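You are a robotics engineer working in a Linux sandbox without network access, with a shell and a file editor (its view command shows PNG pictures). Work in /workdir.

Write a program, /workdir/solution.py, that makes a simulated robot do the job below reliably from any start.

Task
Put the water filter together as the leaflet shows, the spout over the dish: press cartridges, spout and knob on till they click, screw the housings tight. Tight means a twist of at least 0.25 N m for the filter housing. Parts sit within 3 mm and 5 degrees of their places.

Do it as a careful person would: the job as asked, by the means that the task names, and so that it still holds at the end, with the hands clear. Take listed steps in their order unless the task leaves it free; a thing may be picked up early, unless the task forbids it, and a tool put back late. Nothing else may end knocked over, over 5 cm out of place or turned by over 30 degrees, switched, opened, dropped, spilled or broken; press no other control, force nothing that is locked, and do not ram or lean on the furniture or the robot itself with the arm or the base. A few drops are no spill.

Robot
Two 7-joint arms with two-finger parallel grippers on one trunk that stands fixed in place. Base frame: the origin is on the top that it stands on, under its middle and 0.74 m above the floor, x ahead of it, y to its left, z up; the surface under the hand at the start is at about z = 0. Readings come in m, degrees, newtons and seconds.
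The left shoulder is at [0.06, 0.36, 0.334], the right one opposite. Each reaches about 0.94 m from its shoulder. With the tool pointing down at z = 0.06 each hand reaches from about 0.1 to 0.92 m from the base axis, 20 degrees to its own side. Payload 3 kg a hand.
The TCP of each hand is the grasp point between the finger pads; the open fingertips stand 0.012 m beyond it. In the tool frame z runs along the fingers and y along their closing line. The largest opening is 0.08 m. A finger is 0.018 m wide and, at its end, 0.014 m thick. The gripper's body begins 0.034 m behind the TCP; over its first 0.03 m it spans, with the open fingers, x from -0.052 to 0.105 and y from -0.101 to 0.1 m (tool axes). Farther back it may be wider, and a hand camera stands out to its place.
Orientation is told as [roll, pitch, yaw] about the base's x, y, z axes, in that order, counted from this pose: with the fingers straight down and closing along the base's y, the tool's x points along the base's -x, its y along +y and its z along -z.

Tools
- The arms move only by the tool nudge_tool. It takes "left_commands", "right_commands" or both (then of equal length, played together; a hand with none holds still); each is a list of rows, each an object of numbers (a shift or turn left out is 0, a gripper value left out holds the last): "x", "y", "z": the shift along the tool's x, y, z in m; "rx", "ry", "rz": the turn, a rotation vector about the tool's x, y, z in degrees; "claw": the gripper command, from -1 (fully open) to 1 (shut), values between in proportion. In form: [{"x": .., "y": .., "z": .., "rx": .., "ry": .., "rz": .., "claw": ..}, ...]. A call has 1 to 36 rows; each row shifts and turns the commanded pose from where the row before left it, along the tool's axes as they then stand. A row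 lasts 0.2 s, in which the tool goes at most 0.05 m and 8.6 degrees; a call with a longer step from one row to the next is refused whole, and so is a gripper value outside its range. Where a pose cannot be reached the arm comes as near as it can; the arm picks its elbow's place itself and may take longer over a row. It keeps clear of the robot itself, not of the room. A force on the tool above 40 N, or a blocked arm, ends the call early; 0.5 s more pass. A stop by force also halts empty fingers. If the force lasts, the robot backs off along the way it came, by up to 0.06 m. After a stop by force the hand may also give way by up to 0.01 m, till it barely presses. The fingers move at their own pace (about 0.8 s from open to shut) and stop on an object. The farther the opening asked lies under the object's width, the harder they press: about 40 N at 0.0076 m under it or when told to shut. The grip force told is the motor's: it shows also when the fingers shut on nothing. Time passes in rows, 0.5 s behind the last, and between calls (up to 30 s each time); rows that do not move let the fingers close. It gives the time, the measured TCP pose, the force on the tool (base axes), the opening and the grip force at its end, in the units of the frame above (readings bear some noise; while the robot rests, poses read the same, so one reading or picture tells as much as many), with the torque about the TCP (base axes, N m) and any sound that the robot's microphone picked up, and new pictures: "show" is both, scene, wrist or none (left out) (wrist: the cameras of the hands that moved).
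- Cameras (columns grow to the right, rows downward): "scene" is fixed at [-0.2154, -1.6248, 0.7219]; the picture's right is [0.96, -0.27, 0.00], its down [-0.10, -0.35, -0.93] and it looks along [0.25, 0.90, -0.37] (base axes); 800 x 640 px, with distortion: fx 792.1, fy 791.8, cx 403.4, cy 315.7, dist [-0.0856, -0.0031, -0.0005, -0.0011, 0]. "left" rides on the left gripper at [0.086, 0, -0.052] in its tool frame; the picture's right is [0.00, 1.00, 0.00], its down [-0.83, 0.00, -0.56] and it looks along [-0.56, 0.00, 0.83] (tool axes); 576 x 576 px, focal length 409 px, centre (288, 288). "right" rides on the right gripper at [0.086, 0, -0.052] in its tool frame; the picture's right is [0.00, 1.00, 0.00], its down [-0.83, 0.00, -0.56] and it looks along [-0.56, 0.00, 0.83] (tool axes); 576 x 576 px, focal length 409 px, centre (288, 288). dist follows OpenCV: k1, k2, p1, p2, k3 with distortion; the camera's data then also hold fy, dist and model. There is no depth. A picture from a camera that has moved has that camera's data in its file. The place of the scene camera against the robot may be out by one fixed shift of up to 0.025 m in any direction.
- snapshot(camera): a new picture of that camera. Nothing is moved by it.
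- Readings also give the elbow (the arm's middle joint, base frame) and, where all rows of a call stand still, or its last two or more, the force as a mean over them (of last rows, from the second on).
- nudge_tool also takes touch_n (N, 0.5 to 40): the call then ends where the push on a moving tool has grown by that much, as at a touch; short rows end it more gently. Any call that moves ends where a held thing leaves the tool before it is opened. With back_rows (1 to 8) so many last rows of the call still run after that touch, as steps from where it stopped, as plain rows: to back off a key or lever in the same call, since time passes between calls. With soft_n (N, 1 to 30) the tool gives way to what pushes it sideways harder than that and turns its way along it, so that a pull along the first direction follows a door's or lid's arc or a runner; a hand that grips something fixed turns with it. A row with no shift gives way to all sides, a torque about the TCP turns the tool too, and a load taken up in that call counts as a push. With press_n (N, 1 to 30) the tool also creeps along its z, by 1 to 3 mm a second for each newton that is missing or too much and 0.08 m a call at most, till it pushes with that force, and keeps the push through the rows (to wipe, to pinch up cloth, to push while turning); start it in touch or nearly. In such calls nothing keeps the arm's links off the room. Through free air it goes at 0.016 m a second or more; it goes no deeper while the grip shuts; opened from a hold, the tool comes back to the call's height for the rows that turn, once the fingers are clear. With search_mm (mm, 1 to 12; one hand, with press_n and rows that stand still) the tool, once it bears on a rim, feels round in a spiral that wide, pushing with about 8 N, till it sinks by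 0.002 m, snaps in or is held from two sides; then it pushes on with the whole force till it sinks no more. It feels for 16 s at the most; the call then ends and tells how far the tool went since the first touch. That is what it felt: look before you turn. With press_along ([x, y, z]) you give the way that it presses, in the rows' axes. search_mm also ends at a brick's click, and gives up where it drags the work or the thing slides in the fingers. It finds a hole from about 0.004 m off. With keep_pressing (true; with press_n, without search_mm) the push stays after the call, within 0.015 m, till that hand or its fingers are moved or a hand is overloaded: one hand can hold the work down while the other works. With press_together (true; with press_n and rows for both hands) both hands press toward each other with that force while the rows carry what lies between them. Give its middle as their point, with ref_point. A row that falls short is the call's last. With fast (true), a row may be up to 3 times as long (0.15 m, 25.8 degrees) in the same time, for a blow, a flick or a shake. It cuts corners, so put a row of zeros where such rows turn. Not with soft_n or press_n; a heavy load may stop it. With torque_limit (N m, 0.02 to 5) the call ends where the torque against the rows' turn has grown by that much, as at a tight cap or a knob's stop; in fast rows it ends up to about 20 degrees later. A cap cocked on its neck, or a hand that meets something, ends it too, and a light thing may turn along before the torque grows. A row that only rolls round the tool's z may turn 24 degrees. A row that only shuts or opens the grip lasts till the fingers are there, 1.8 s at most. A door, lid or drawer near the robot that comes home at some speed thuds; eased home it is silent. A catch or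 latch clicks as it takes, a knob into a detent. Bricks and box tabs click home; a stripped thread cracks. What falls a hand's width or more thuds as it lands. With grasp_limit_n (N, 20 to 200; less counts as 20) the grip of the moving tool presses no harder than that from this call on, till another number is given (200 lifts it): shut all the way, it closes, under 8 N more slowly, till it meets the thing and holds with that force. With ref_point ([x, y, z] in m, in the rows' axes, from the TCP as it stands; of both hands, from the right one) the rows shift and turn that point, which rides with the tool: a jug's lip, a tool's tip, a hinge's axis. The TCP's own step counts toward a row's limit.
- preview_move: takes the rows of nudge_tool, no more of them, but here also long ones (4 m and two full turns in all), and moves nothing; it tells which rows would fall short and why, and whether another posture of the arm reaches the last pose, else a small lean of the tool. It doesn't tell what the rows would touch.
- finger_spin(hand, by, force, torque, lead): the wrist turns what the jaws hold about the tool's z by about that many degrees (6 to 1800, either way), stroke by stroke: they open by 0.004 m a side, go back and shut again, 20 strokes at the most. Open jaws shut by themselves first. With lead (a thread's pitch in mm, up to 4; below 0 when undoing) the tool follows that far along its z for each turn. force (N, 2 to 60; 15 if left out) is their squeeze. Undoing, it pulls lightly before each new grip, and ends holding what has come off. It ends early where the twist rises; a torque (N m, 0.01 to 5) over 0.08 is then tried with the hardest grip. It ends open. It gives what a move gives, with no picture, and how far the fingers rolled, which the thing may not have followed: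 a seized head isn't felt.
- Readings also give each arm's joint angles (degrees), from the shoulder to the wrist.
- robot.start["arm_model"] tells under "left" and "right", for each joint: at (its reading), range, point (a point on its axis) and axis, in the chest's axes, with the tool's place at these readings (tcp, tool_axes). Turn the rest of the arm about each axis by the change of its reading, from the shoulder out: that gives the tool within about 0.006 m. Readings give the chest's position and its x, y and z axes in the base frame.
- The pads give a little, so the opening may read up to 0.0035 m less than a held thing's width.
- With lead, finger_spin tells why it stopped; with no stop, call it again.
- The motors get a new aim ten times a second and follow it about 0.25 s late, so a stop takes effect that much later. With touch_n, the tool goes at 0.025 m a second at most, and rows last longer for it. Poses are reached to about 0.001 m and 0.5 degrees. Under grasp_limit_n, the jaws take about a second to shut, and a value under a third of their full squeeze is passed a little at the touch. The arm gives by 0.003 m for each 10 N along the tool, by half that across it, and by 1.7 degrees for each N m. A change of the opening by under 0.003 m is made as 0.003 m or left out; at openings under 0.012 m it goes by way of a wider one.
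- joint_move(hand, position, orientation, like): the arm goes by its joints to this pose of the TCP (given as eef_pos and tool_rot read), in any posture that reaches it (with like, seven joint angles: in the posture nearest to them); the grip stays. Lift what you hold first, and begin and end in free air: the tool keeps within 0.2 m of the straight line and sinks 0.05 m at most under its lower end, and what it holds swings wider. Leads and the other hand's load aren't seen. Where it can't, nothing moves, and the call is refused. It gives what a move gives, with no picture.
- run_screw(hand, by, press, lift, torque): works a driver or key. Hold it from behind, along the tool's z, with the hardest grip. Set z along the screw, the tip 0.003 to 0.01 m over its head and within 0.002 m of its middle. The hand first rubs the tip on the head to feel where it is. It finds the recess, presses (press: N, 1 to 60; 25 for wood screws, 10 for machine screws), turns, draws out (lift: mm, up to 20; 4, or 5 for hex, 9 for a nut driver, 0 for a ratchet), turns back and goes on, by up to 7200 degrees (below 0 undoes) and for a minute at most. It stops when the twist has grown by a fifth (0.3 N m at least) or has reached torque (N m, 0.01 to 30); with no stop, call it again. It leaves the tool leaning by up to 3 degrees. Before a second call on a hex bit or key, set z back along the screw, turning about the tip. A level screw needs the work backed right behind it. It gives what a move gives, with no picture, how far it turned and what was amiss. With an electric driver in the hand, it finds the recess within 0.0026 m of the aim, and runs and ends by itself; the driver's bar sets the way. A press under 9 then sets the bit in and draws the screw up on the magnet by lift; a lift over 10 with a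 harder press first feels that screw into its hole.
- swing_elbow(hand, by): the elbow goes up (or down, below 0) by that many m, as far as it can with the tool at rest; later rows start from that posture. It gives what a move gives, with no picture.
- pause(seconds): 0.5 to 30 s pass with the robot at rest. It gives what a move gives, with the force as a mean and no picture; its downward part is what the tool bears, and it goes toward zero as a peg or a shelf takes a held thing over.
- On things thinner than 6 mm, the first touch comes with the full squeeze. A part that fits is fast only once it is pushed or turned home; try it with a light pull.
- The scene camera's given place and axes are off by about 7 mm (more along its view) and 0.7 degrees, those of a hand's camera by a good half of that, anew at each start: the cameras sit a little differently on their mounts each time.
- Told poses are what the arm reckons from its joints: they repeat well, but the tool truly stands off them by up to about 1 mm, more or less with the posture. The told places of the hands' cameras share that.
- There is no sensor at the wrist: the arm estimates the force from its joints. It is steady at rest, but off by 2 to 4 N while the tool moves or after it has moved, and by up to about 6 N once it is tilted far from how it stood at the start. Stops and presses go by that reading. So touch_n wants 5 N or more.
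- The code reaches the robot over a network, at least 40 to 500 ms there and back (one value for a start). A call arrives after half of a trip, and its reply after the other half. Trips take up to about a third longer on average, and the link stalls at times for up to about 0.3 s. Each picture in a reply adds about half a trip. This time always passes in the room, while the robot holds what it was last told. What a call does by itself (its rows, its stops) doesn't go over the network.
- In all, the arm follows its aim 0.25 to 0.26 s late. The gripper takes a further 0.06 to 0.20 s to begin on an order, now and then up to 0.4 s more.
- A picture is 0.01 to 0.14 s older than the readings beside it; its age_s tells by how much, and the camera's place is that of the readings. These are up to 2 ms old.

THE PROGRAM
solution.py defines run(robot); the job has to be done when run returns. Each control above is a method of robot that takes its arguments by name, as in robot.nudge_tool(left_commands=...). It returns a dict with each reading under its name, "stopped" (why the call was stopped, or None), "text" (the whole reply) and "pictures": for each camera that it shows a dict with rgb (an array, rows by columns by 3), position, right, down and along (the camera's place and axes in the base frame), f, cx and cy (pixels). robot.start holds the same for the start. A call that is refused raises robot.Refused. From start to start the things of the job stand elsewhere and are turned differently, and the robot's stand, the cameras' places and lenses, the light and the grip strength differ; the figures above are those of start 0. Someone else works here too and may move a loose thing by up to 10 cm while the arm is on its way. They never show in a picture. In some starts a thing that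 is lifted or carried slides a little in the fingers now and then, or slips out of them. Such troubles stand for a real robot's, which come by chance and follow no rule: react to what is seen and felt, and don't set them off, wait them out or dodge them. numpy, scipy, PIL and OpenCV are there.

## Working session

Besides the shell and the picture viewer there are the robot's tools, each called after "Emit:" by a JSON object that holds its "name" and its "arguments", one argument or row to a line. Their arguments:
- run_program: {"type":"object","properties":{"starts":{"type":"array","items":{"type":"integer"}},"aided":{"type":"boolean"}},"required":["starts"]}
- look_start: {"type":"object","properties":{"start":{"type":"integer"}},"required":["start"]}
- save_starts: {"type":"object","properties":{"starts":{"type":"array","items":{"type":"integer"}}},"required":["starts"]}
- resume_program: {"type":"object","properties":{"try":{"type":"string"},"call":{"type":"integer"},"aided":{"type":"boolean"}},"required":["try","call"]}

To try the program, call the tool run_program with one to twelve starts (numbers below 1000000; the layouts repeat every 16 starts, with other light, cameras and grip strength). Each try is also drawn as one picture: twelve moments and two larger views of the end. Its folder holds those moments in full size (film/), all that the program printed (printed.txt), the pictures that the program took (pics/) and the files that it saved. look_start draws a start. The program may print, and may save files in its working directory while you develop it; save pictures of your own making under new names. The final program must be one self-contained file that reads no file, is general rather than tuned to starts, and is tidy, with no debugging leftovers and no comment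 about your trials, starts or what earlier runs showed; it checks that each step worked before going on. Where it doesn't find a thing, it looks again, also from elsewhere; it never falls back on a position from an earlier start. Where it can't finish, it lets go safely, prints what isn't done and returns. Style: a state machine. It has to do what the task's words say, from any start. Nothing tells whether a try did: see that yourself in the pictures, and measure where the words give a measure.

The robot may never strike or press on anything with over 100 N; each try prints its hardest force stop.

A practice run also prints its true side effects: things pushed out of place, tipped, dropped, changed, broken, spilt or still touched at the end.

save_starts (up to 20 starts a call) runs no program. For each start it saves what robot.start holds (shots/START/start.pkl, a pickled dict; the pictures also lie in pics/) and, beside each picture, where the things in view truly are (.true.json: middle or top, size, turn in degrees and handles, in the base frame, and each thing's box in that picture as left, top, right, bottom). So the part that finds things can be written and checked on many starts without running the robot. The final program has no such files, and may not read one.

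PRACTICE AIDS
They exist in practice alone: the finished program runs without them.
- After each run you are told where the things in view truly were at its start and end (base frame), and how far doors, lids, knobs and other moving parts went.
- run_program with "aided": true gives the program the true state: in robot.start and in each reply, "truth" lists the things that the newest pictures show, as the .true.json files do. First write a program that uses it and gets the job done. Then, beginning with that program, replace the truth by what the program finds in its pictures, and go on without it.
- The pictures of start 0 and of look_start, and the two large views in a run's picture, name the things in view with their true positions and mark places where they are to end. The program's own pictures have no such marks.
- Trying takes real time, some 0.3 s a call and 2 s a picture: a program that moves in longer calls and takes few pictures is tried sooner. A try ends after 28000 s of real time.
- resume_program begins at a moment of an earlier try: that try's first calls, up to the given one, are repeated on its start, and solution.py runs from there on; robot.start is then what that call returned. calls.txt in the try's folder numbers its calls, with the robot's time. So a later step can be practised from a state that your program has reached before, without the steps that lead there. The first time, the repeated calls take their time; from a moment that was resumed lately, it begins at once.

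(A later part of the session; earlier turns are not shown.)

View /workdir/v/sc0.png

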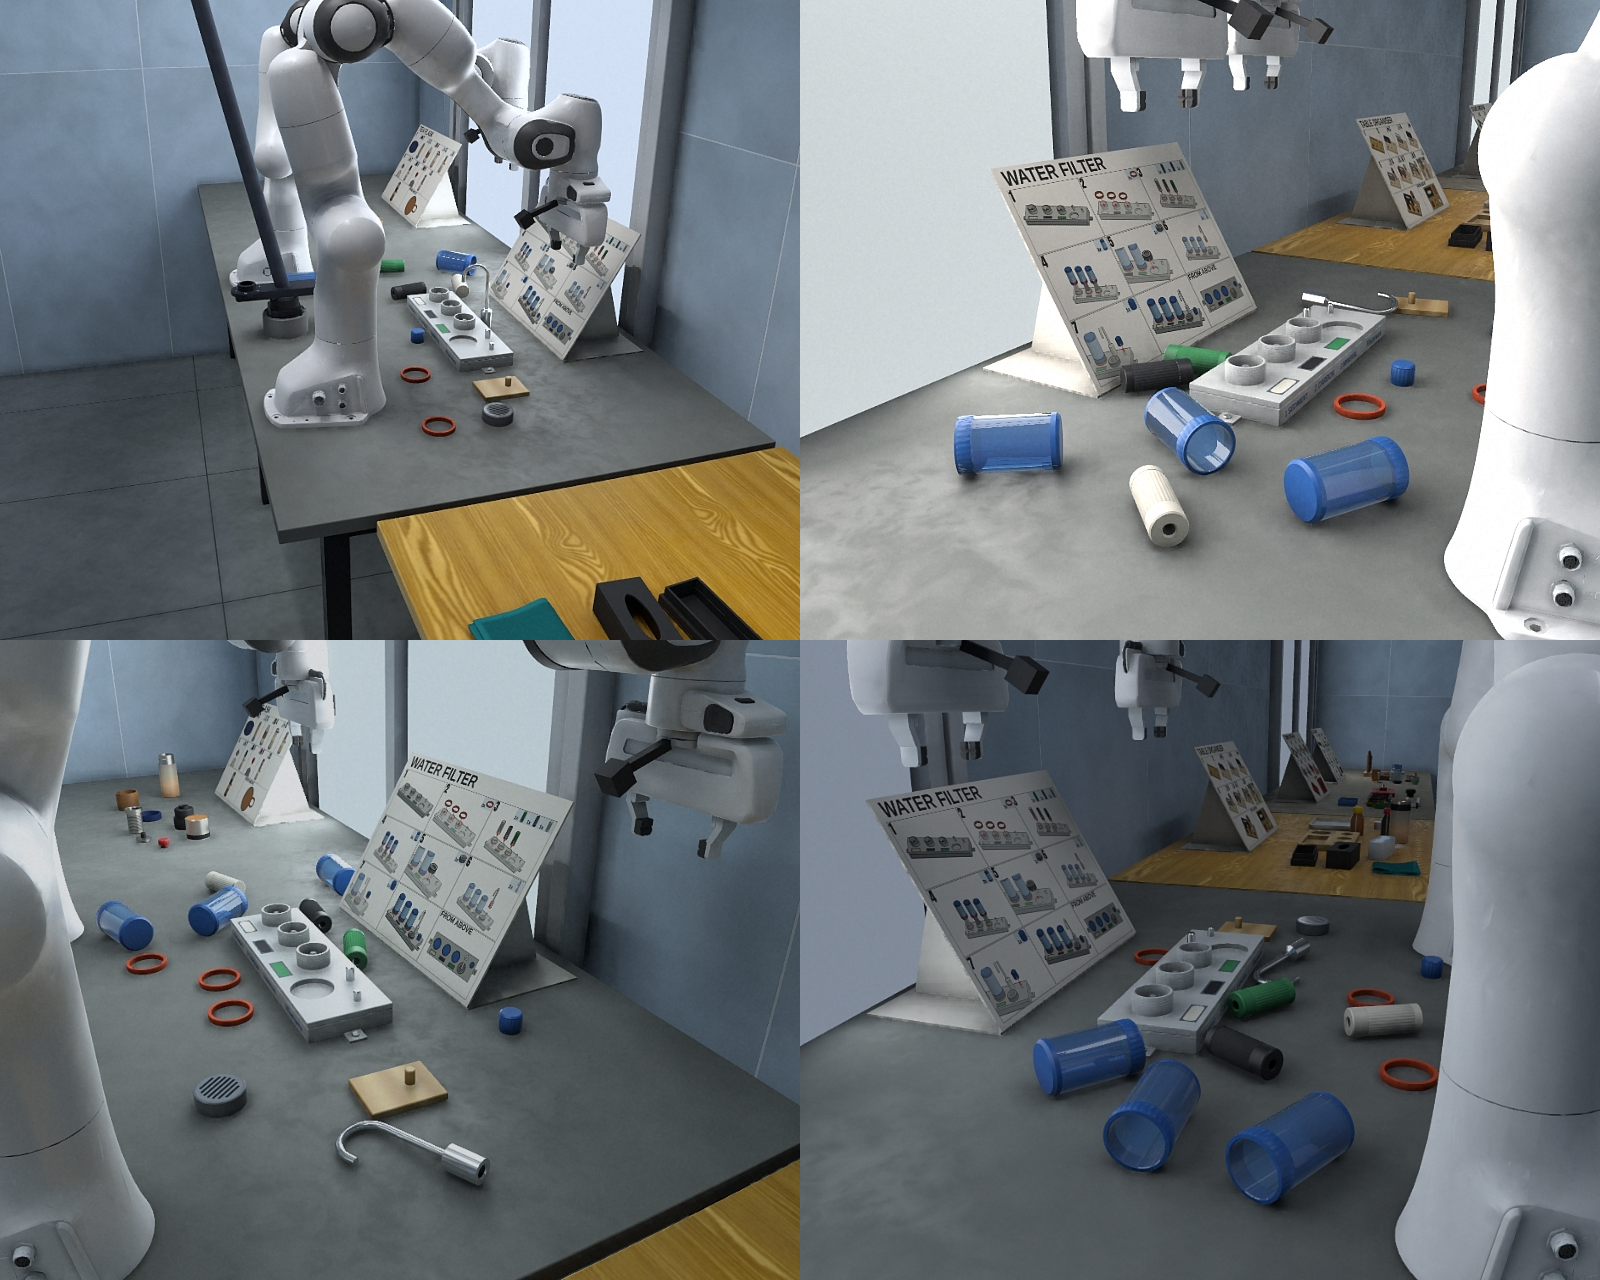

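View /workdir/v/sc1.png

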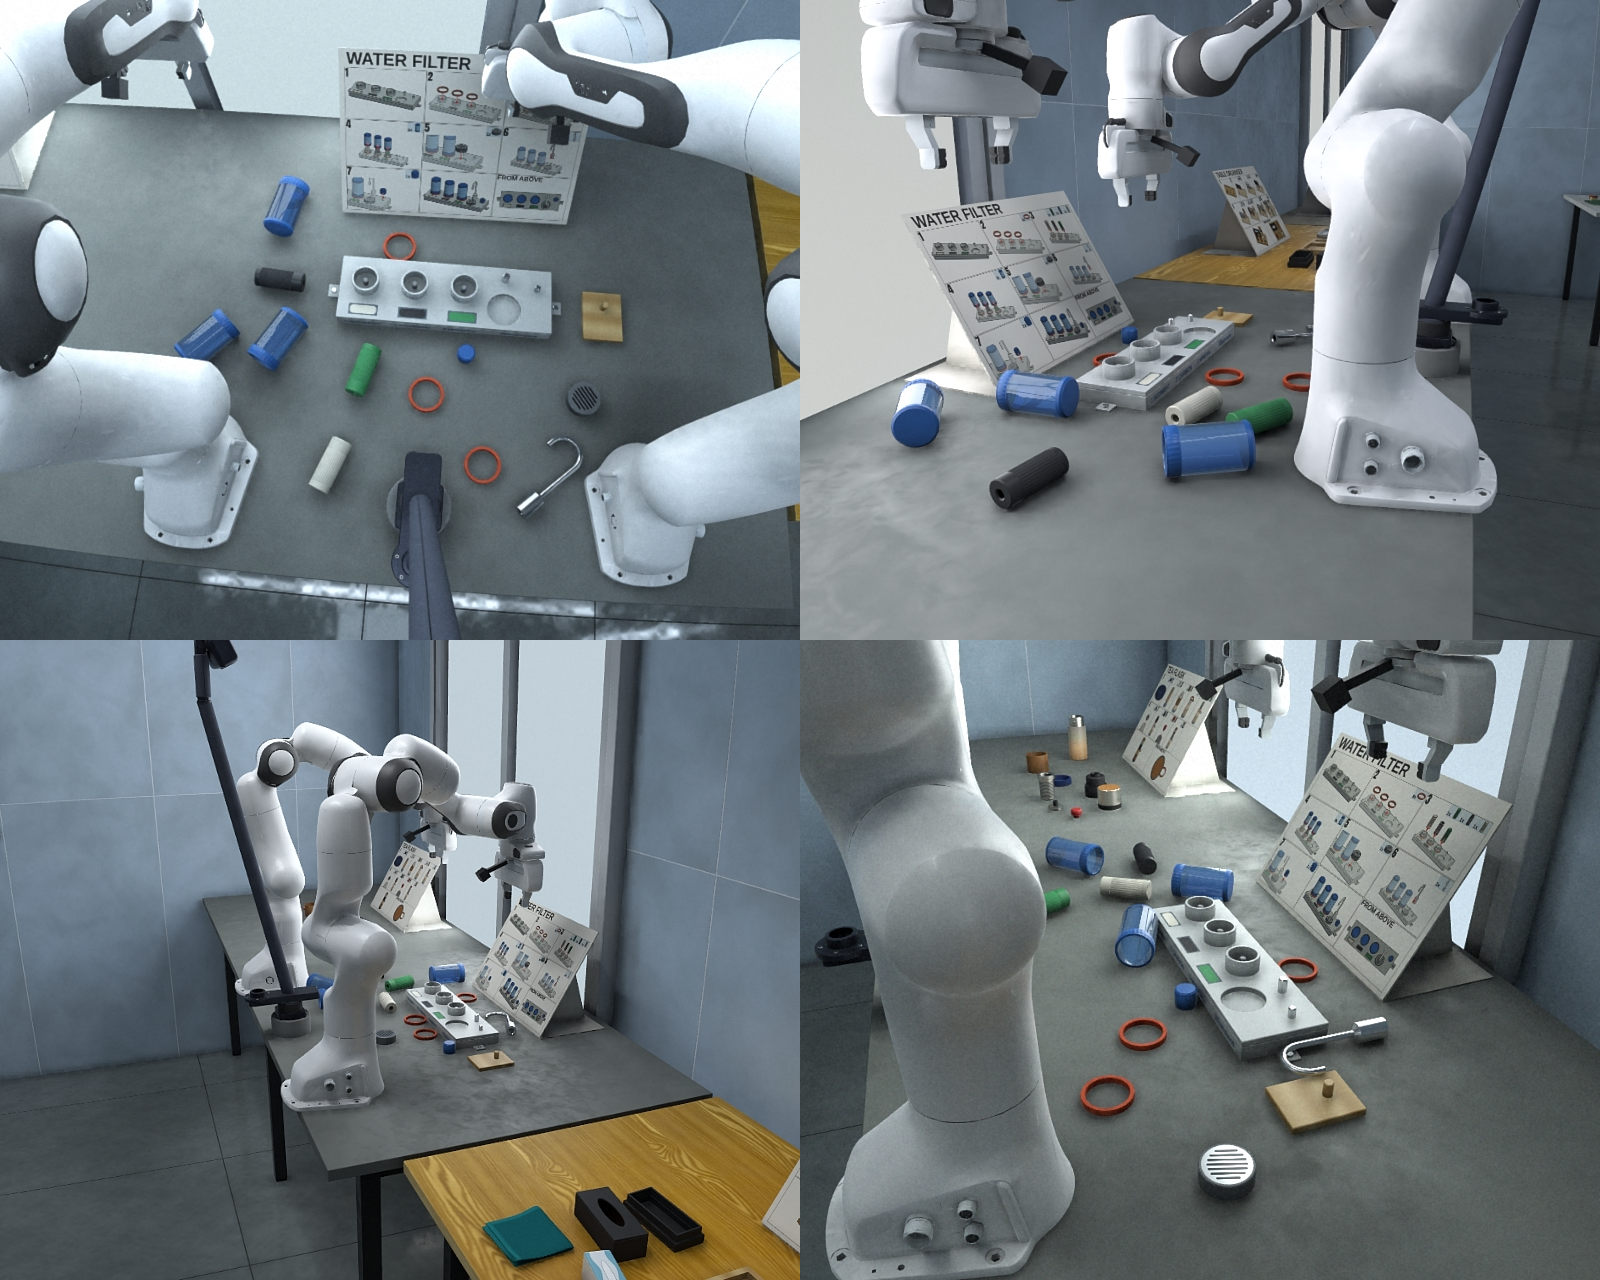

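View /workdir/v/sc2.png

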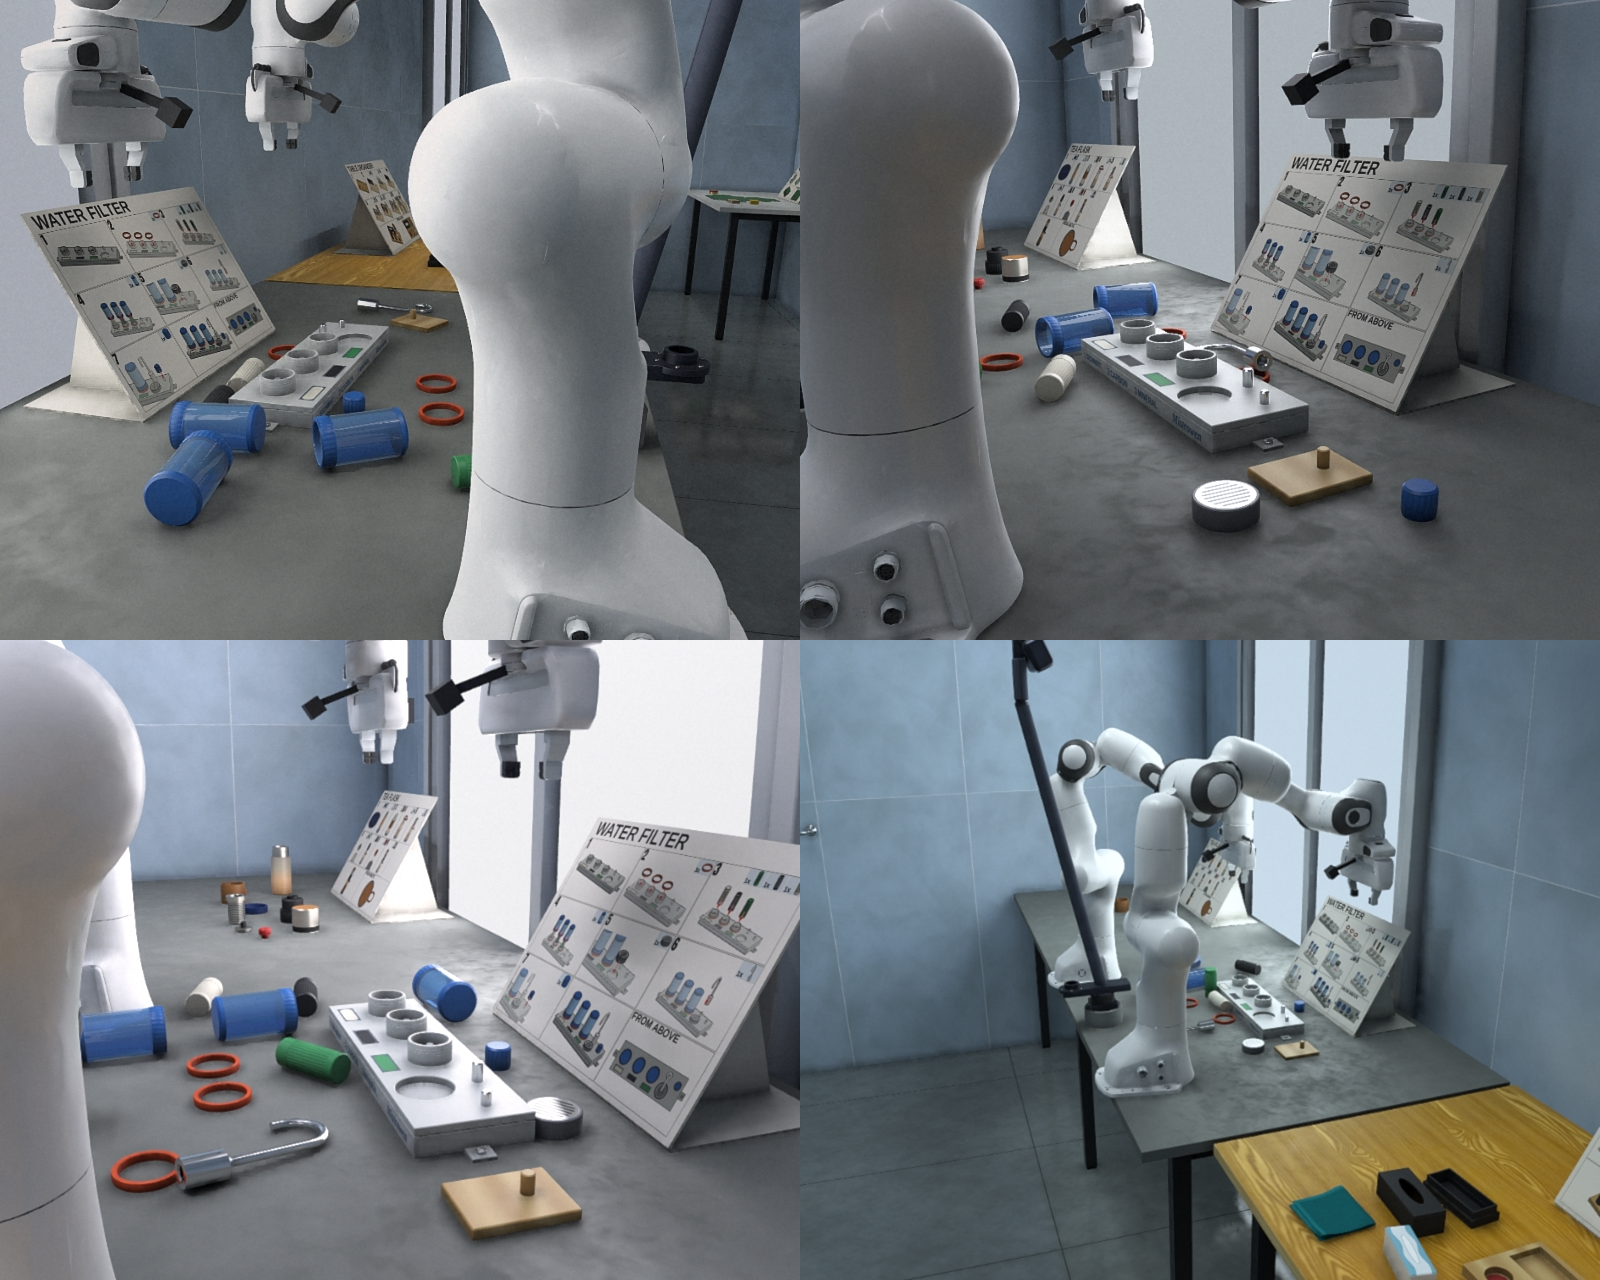

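View /workdir/v/sc3.png

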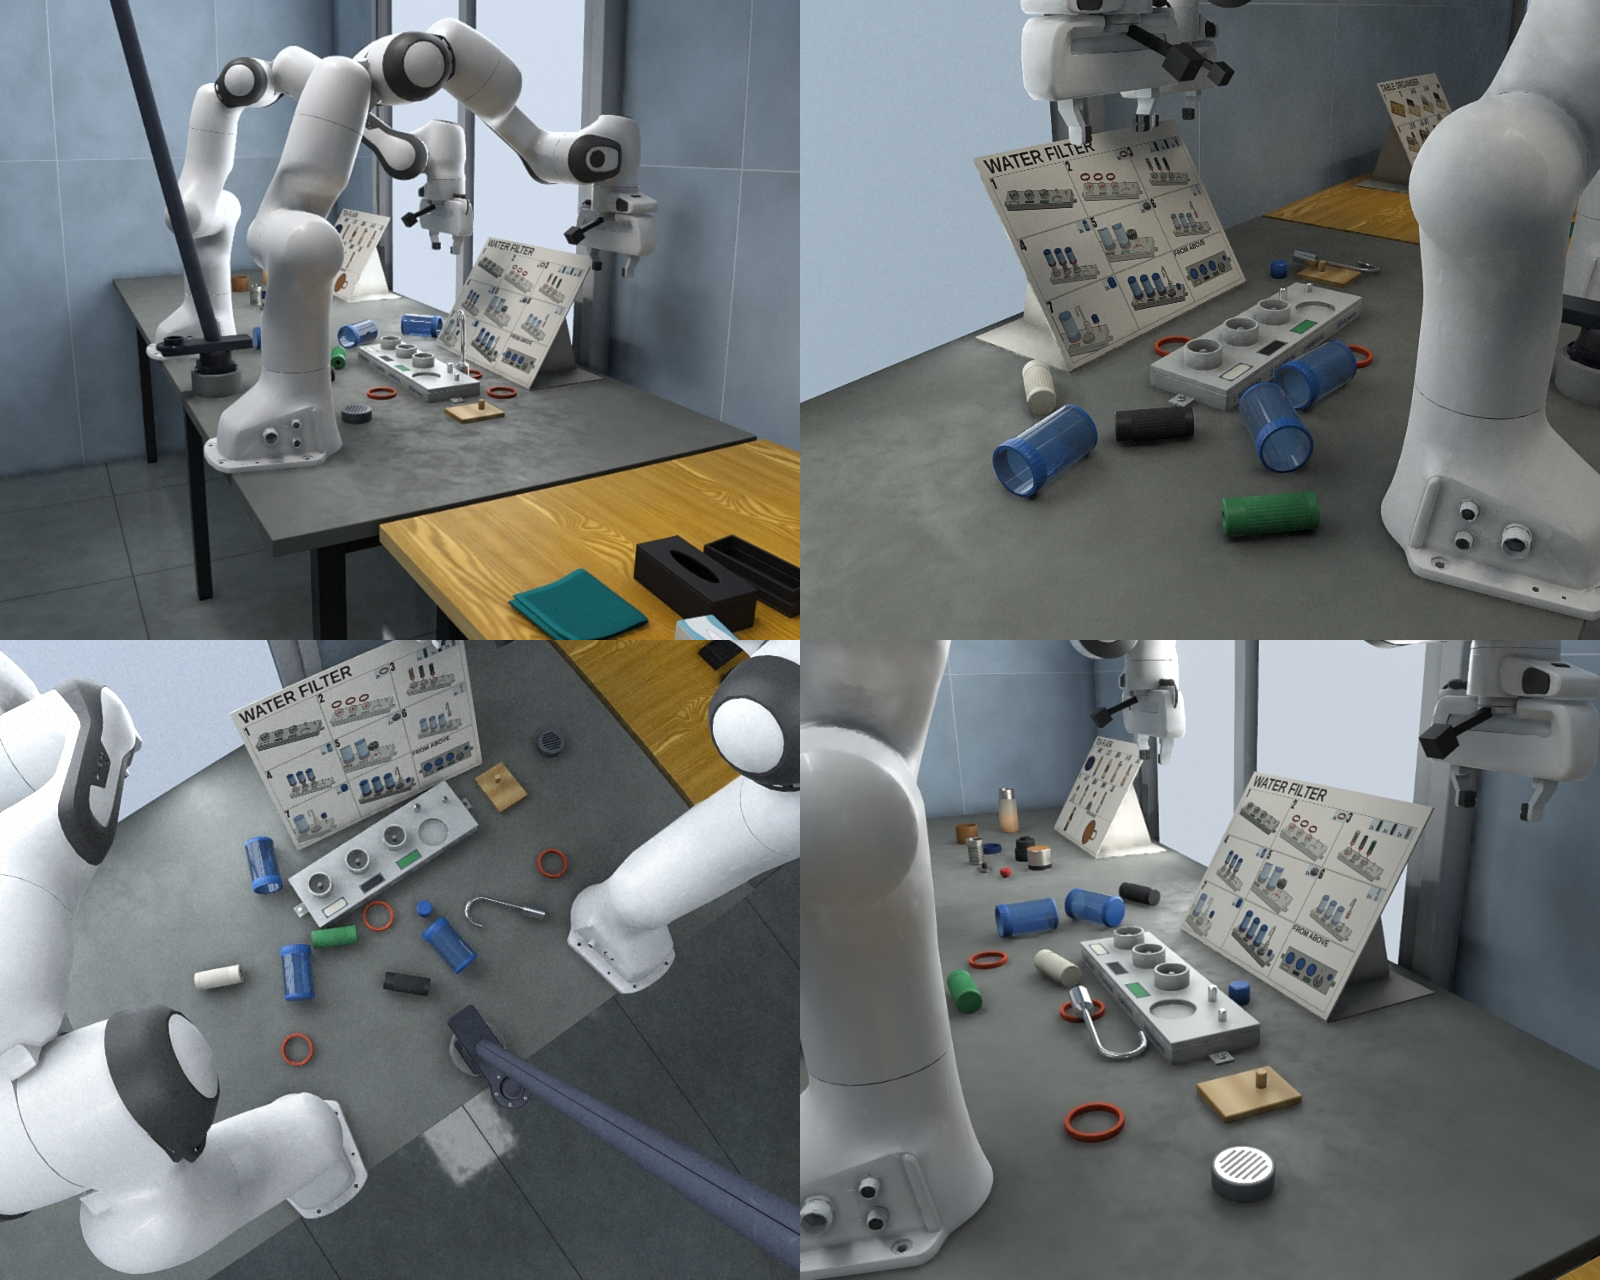

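```bash
cd /workdir; mkdir -p dev; cat > dev/mini.py <<'E'
import numpy as np, time, pickle, os
from scipy.spatial.transform import Rotation as Rot
R0=np.diag([-1.,1,-1])
def rpy2R(r): return Rot.from_euler('xyz',r,degrees=True).as_matrix()@R0
def R2rpy(R): return Rot.from_matrix(R@R0).as_euler('xyz',degrees=True)
def ypR(yaw,pitch): return Rot.from_euler('yz',[pitch,yaw],degrees=True).as_matrix()@R0
CAMP=np.array([0.086,0,-0.052])
class Bot:
    def __init__(s,robot): s.r=robot; s.last=robot.start; s.shots=[]
    def pose(s,h): return np.array(s.last[h+'_eef_pos']),rpy2R(s.last[h+'_tool_rot'])
    def rows(s,h,p,R,step=0.045,ang=8.0,claw=None):
        p0,Ra=s.pose(h); rv=Rot.from_matrix(Ra.T@R).as_rotvec(); p=np.array(p,float)
        n=max(1,int(np.ceil(max(np.linalg.norm(p-p0)/step,np.degrees(np.linalg.norm(rv))/ang))))
        out=[]
        for i in range(n):
            Ri=Ra@Rot.from_rotvec(rv*i/n).as_matrix(); d=Ri.T@(p-p0)/n; w=np.degrees(rv)/n
            r=dict(x=d[0],y=d[1],z=d[2],rx=w[0],ry=w[1],rz=w[2])
            if claw is not None: r['claw']=claw
            out.append({k:float(v) for k,v in r.items()})
        return out
    def go(s,h,p,R,step=0.045,ang=8.0,claw=None,**kw):
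        rows=s.rows(h,p,R,step,ang,claw)
        for i in range(0,len(rows),36):
            s.last=s.r.nudge_tool(**{h+'_commands':rows[i:i+36]},**kw)
        p1,R1=s.pose(h)
        print(h,'go',np.round(p,4),'err mm',np.round((p1-p)*1000,1),'deg',np.round(np.degrees(Rot.from_matrix(R.T@R1).as_rotvec()),2),'stop',s.last['stopped'],'q',s.last[h+'_joint angles'],'F',s.last[h+'_force'],'t',s.last['clock'])
        return s.last
    def snap(s,c):
        s.last=s.r.snapshot(camera=c); s.shots.append(s.last); return s.last
    def look(s,h,tgt,dist,yaw,el,**kw):
        R=ypR(yaw,el); al=R@np.array([-0.563,0,0.8264])
        p=np.array(tgt)-al*dist-R@CAMP
        s.go(h,p,R,**kw); return s.snap(h)
    def save(s): pickle.dump(s.shots,open('shots.pkl','wb'))
E
cat dev/mini.py > solution.py; cat >> solution.py <<'E'
def run(robot):
    b=Bot(robot); print(os.getcwd(), [m for m in dir(robot) if not m.startswith('_')])
    b.go('left',[0.45,0.40,0.35],ypR(0,0))
    b.go('right',[0.40,-0.1,0.35],ypR(0,0))
    r=b.look('right',[0.655,0.04,0.14],0.36,0,-25)
    print(r['text']); print(r.keys())
    b.look('right',[0.68,0.14,0.19],0.2,0,-25)
    b.look('right',[0.68,-0.06,0.19],0.2,0,-25)
    b.look('right',[0.62,-0.06,0.08],0.2,0,-15)
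    b.look('right',[0.62,0.12,0.08],0.2,0,-15)
    b.look('right',[0.40,0.04,0.03],0.42,0,30)
    b.look('right',[0.40,0.12,0.03],0.19,0,10)
    b.look('right',[0.40,-0.08,0.03],0.19,0,10)
    b.look('right',[0.43,-0.10,0.04],0.15,0,0)
    b.save()
E
```

```text
(no output)
```

Emit:
{"name": "run_program", "arguments": {
  "starts": [2],
  "aided": true
}}

```text
start 2: the program crashed; ended at 7 s after 4 calls; force stops 0; side effects: none; picture: runs/003_start2/film.png
truly, at the start (base frame, m): seal ring middle [0.295, 0.059, 0.004], turned -179.0 degrees; seal ring middle [0.207, 0.16, 0.004], turned -176.0 degrees; seal ring middle [0.285, -0.042, 0.004], turned 69.0 degrees; drip dish middle [0.227, -0.223, 0.01], turned 39.0 degrees; sediment cartridge middle [0.393, 0.419, 0.017], turned -68.0 degrees; filter housing middle [0.344, 0.264, 0.028], turned 43.0 degrees; carbon cartridge middle [0.492, 0.195, 0.017], turned 86.0 degrees; filter housing middle [0.192, 0.27, 0.028], turned 107.0 degrees; mineral cartridge middle [0.499, 0.04, 0.017], turned 158.0 degrees; filter housing middle [0.596, 0.344, 0.028], turned 89.0 degrees; spout middle [0.36, -0.396, 0.009], turned 144.0 degrees; tap knob middle [0.594, -0.237, 0.013], turned -81.0 degrees; leaflet middle [0.659, 0.042, 0.133], turned -88.0 degrees; spout rest middle [0.406, -0.293, 0.014], turned -91.0 degrees
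truly, at the end (base frame, m): seal ring middle [0.295, 0.059, 0.004], turned -179.0 degrees; seal ring middle [0.207, 0.16, 0.004], turned -176.0 degrees; seal ring middle [0.285, -0.042, 0.004], turned 69.0 degrees; drip dish middle [0.227, -0.223, 0.01], turned 39.0 degrees; sediment cartridge middle [0.393, 0.419, 0.017], turned -68.0 degrees; filter housing middle [0.344, 0.264, 0.028], turned 43.0 degrees; carbon cartridge middle [0.492, 0.195, 0.017], turned 86.0 degrees; filter housing middle [0.192, 0.27, 0.028], turned 107.0 degrees; mineral cartridge middle [0.499, 0.04, 0.017], turned 158.0 degrees; filter housing middle [0.596, 0.344, 0.028], turned 89.0 degrees; spout middle [0.36, -0.396, 0.009], turned 144.0 degrees; tap knob middle [0.594, -0.237, 0.013], turned -81.0 degrees; leaflet middle [0.659, 0.042, 0.133], turned -88.0 degrees
/workdir/runs/003_start2 ['Refused', 'start']
left go [0.45 0.4  0.35] err mm [-0.8 -0.4 -0.1] deg [ 0.1 -0.2  0. ] stop None q [-4.1, -28.6, -1.5, 144.6, -0.7, 63.7, -5.1] F [0.9, -0.8, 0.9] t 1.3
right go [ 0.4  -0.1   0.35] err mm [ 0.9  0.1 -0.3] deg [ 0.  -0.1  0. ] stop None q [18.2, -22.6, 17.7, 138.5, 7.4, 63.3, 31.2] F [-0.3, 0.8, -0.7] t 4.7
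right go [0.4455 0.04   0.3132] err mm [-0.5  0.5 -0.8] deg [0.28 0.3  0.18] stop None q [12.6, -4.5, 36.6, 131.0, -25.8, 39.3, 67.9] F [-2.9, -1.2, -0.8] t 6.3
taken
dict_keys(['stopped', 'text', 'taken', 'truth', 'pictures'])
Traceback (most recent call last):
  File "solution.py", line 41, in run
    b.look('right',[0.68,0.14,0.19],0.2,0,-25)
    ~~~~~~^^^^^^^^^^^^^^^^^^^^^^^^^^^^^^^^^^^^
  File "solution.py", line 33, in look
    s.go(h,p,R,**kw); return s.snap(h)
    ~~~~^^^^^^^^^^^^
  File "solution.py", line 22, in go
    rows=s.rows(h,p,R,step,ang,claw)
  File "solution.py", line 12, in rows
    p0,Ra=s.pose(h); rv=Rot.from_matrix(Ra.T@R).as_rotvec(); p=np.array(p,float)
          ~~~~~~^^^
  File "solution.py", line 10, in pose
    def pose(s,h): return np.array(s.last[h+'_eef_pos']),rpy2R(s.last[h+'_tool_rot'])
                                   ~~~~~~^^^^^^^^^^^^^^
KeyError: 'right_eef_pos'
```

```bash
cd /workdir; sed -i 's/s.last=s.r.snapshot(camera=c); s.shots.append(s.last); return s.last/r=s.r.snapshot(camera=c); r["state"]=s.last; s.shots.append(r); return r/' dev/mini.py solution.py; ls -R runs/003_start2; cat runs/003_start2/calls.txt
```

```text
runs/003_start2:
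calls.txt
film
film.png
pics
printed.txt
solution.py

runs/003_start2/film:
00_0s.png
01_0s.png
02_0s.png
03_6s.png
04_6s.png
05_6s.png
06_6s.png
07_6s.png
08_6s.png
09_7s.png
10_7s.png
11_7s.png

runs/003_start2/pics:
000_left.json
000_left.png
000_right.json
000_right.png
000_scene.json
000_scene.png
005_right.json
005_right.png
1 1.3 s nudge_tool
2 4.7 s nudge_tool
3 6.3 s nudge_tool
4 6.6 s snapshot
```

Emit:
{"name": "run_program", "arguments": {
  "starts": [2],
  "aided": true
}}

```text
start 2: the program ran to its end; ended at 25 s after 20 calls; force stops 0; side effects: none; picture: runs/004_start2/film.png
truly, at the start (base frame, m): seal ring middle [0.295, 0.059, 0.004], turned -179.0 degrees; seal ring middle [0.207, 0.16, 0.004], turned -176.0 degrees; seal ring middle [0.285, -0.042, 0.004], turned 69.0 degrees; drip dish middle [0.227, -0.223, 0.01], turned 39.0 degrees; sediment cartridge middle [0.393, 0.419, 0.017], turned -68.0 degrees; filter housing middle [0.344, 0.264, 0.028], turned 43.0 degrees; carbon cartridge middle [0.492, 0.195, 0.017], turned 86.0 degrees; filter housing middle [0.192, 0.27, 0.028], turned 107.0 degrees; mineral cartridge middle [0.499, 0.04, 0.017], turned 158.0 degrees; filter housing middle [0.596, 0.344, 0.028], turned 89.0 degrees; spout middle [0.36, -0.396, 0.009], turned 144.0 degrees; tap knob middle [0.594, -0.237, 0.013], turned -81.0 degrees; leaflet middle [0.659, 0.042, 0.133], turned -88.0 degrees; spout rest middle [0.406, -0.293, 0.014], turned -91.0 degrees
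truly, at the end (base frame, m): seal ring middle [0.295, 0.059, 0.004], turned -179.0 degrees; seal ring middle [0.207, 0.16, 0.004], turned -176.0 degrees; seal ring middle [0.285, -0.042, 0.004], turned 69.0 degrees; drip dish middle [0.227, -0.223, 0.01], turned 39.0 degrees; sediment cartridge middle [0.393, 0.419, 0.017], turned -68.0 degrees; filter housing middle [0.344, 0.264, 0.028], turned 43.0 degrees; carbon cartridge middle [0.492, 0.195, 0.017], turned 86.0 degrees; filter housing middle [0.192, 0.27, 0.028], turned 107.0 degrees; mineral cartridge middle [0.499, 0.04, 0.017], turned 158.0 degrees; filter housing middle [0.596, 0.344, 0.028], turned 89.0 degrees; spout middle [0.36, -0.396, 0.009], turned 144.0 degrees; tap knob middle [0.594, -0.237, 0.013], turned -81.0 degrees; spout rest middle [0.406, -0.293, 0.014], turned -91.0 degrees; leaflet middle [0.659, 0.042, 0.133], turned -88.0 degrees
/workdir/runs/004_start2 ['Refused', 'start']
left go [0.45 0.4  0.35] err mm [-0.2 -0.1 -0.7] deg [ 0.1 -0.2  0. ] stop None q [-4.2, -28.5, -1.6, 144.6, -0.7, 63.7, -5.2] F [0.9, -0.9, 0.8] t 1.3
right go [ 0.4  -0.1   0.35] err mm [-0.3  0.5  0. ] deg [ 0.1 -0.1  0. ] stop None q [18.2, -22.7, 17.8, 138.6, 7.4, 63.3, 31.4] F [-0.4, 0.3, -0.7] t 4.1
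right go [0.4455 0.04   0.3132] err mm [ 0.  -0.3 -0.9] deg [-0.06  0.2   0.09] stop None q [12.5, -4.8, 36.4, 131.4, -25.6, 38.6, 67.5] F [-2.2, -1.5, 1.3] t 5.7
taken
dict_keys(['stopped', 'text', 'taken', 'truth', 'pictures', 'state'])
right go [0.608  0.14   0.2814] err mm [0.6 0.  0.4] deg [ 0.2  0.1 -0. ] stop None q [20.5, 32.6, 30.8, 89.5, -44.6, 51.5, 70.3] F [-2.2, -1.4, 1.2] t 8.0
right go [ 0.608  -0.06    0.2814] err mm [ 0.4 -0.7 -0.2] deg [-0.24 -0.3  -0.09] stop None q [0.3, 9.6, 29.8, 122.4, -33.4, 30.8, 54.9] F [-2.2, -2.1, 0.1] t 10.6
right go [ 0.565  -0.06    0.1825] err mm [-0.2  1.4  0.7] deg [ 0.15 -0.1  -0.19] stop None q [-0.4, 17.1, 31.5, 126.5, -34.3, 29.8, 57.6] F [-0.8, -1.2, 1.4] t 12.7
right go [0.565  0.12   0.1825] err mm [ 0.7  0.  -0.4] deg [0.05 0.1  0.19] stop None q [19.8, 34.7, 29.1, 99.2, -38.6, 44.9, 69.8] F [-3.0, -1.2, -0.7] t 14.8
right go [0.4172 0.04   0.3608] err mm [ 0.8 -1.  -0.1] deg [-0.05 -0.2  -0.26] stop None q [-3.8, 15.5, 49.8, 100.0, 9.7, 90.8, 45.2] F [1.3, 2.3, -1.3] t 17.3
right go [0.3976 0.12   0.1371] err mm [-0.8  0.2  0.9] deg [0.08 0.2  0.1 ] stop None q [15.2, 31.4, 40.0, 113.9, -15.5, 48.8, 63.2] F [0.4, -0.2, -0.9] t 19.9
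right go [ 0.3976 -0.08    0.1371] err mm [-0.4 -0.5 -0.7] deg [-0.22  0.1   0.1 ] stop None q [-7.8, 7.7, 45.1, 143.9, 1.3, 38.6, 36.4] F [-0.8, 2.0, 0.6] t 22.2
right go [ 0.4316 -0.1     0.112 ] err mm [-0.2  1.2 -0.7] deg [0.  0.2 0. ] stop None q [-4.5, 11.7, 37.1, 145.9, -16.0, 25.8, 46.5] F [0.7, 0.2, 0.6] t 24.0
```

```bash
cd /workdir; cat > dev/mont.py <<'E'
import sys,cv2,numpy as np
def mont(files,out,cols=2,scale=1.0,rot=True):
    ims=[]
    for f in files:
        a=cv2.imread(f) if isinstance(f,str) else f
        if rot and a.shape[0]==a.shape[1]: a=a[::-1,::-1]
        a=cv2.resize(np.ascontiguousarray(a),None,fx=scale,fy=scale,interpolation=cv2.INTER_CUBIC if scale>1 else cv2.INTER_AREA)
        if isinstance(f,str): cv2.putText(a,f.split('/')[-1][:-4],(4,14),0,0.45,(0,255,255),1)
        ims.append(a)
    H=max(a.shape[0] for a in ims);W=max(a.shape[1] for a in ims)
    rows=(len(ims)+cols-1)//cols
    o=np.zeros((H*rows,W*cols,3),np.uint8)
    for i,a in enumerate(ims): o[i//cols*H:i//cols*H+a.shape[0],i%cols*W:i%cols*W+a.shape[1]]=a
    cv2.imwrite(out,o)
if __name__=='__main__':
    mont(sys.argv[4:],sys.argv[1],int(sys.argv[2]),float(sys.argv[3]))
E
ls runs/004_start2/pics/*.png; P=($(ls runs/004_start2/pics/*_right.png)); python3 dev/mont.py v/a.png 2 1.3 ${P[@]:2:4};  python3 dev/mont.py v/b.png 2 1.3 ${P[@]:6:4}
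```

```text
runs/004_start2/pics/000_left.png
runs/004_start2/pics/000_right.png
runs/004_start2/pics/000_scene.png
runs/004_start2/pics/005_right.png
runs/004_start2/pics/007_right.png
runs/004_start2/pics/009_right.png
runs/004_start2/pics/012_right.png
runs/004_start2/pics/014_right.png
runs/004_start2/pics/017_right.png
runs/004_start2/pics/019_right.png
runs/004_start2/pics/021_right.png
runs/004_start2/pics/024_right.png
```

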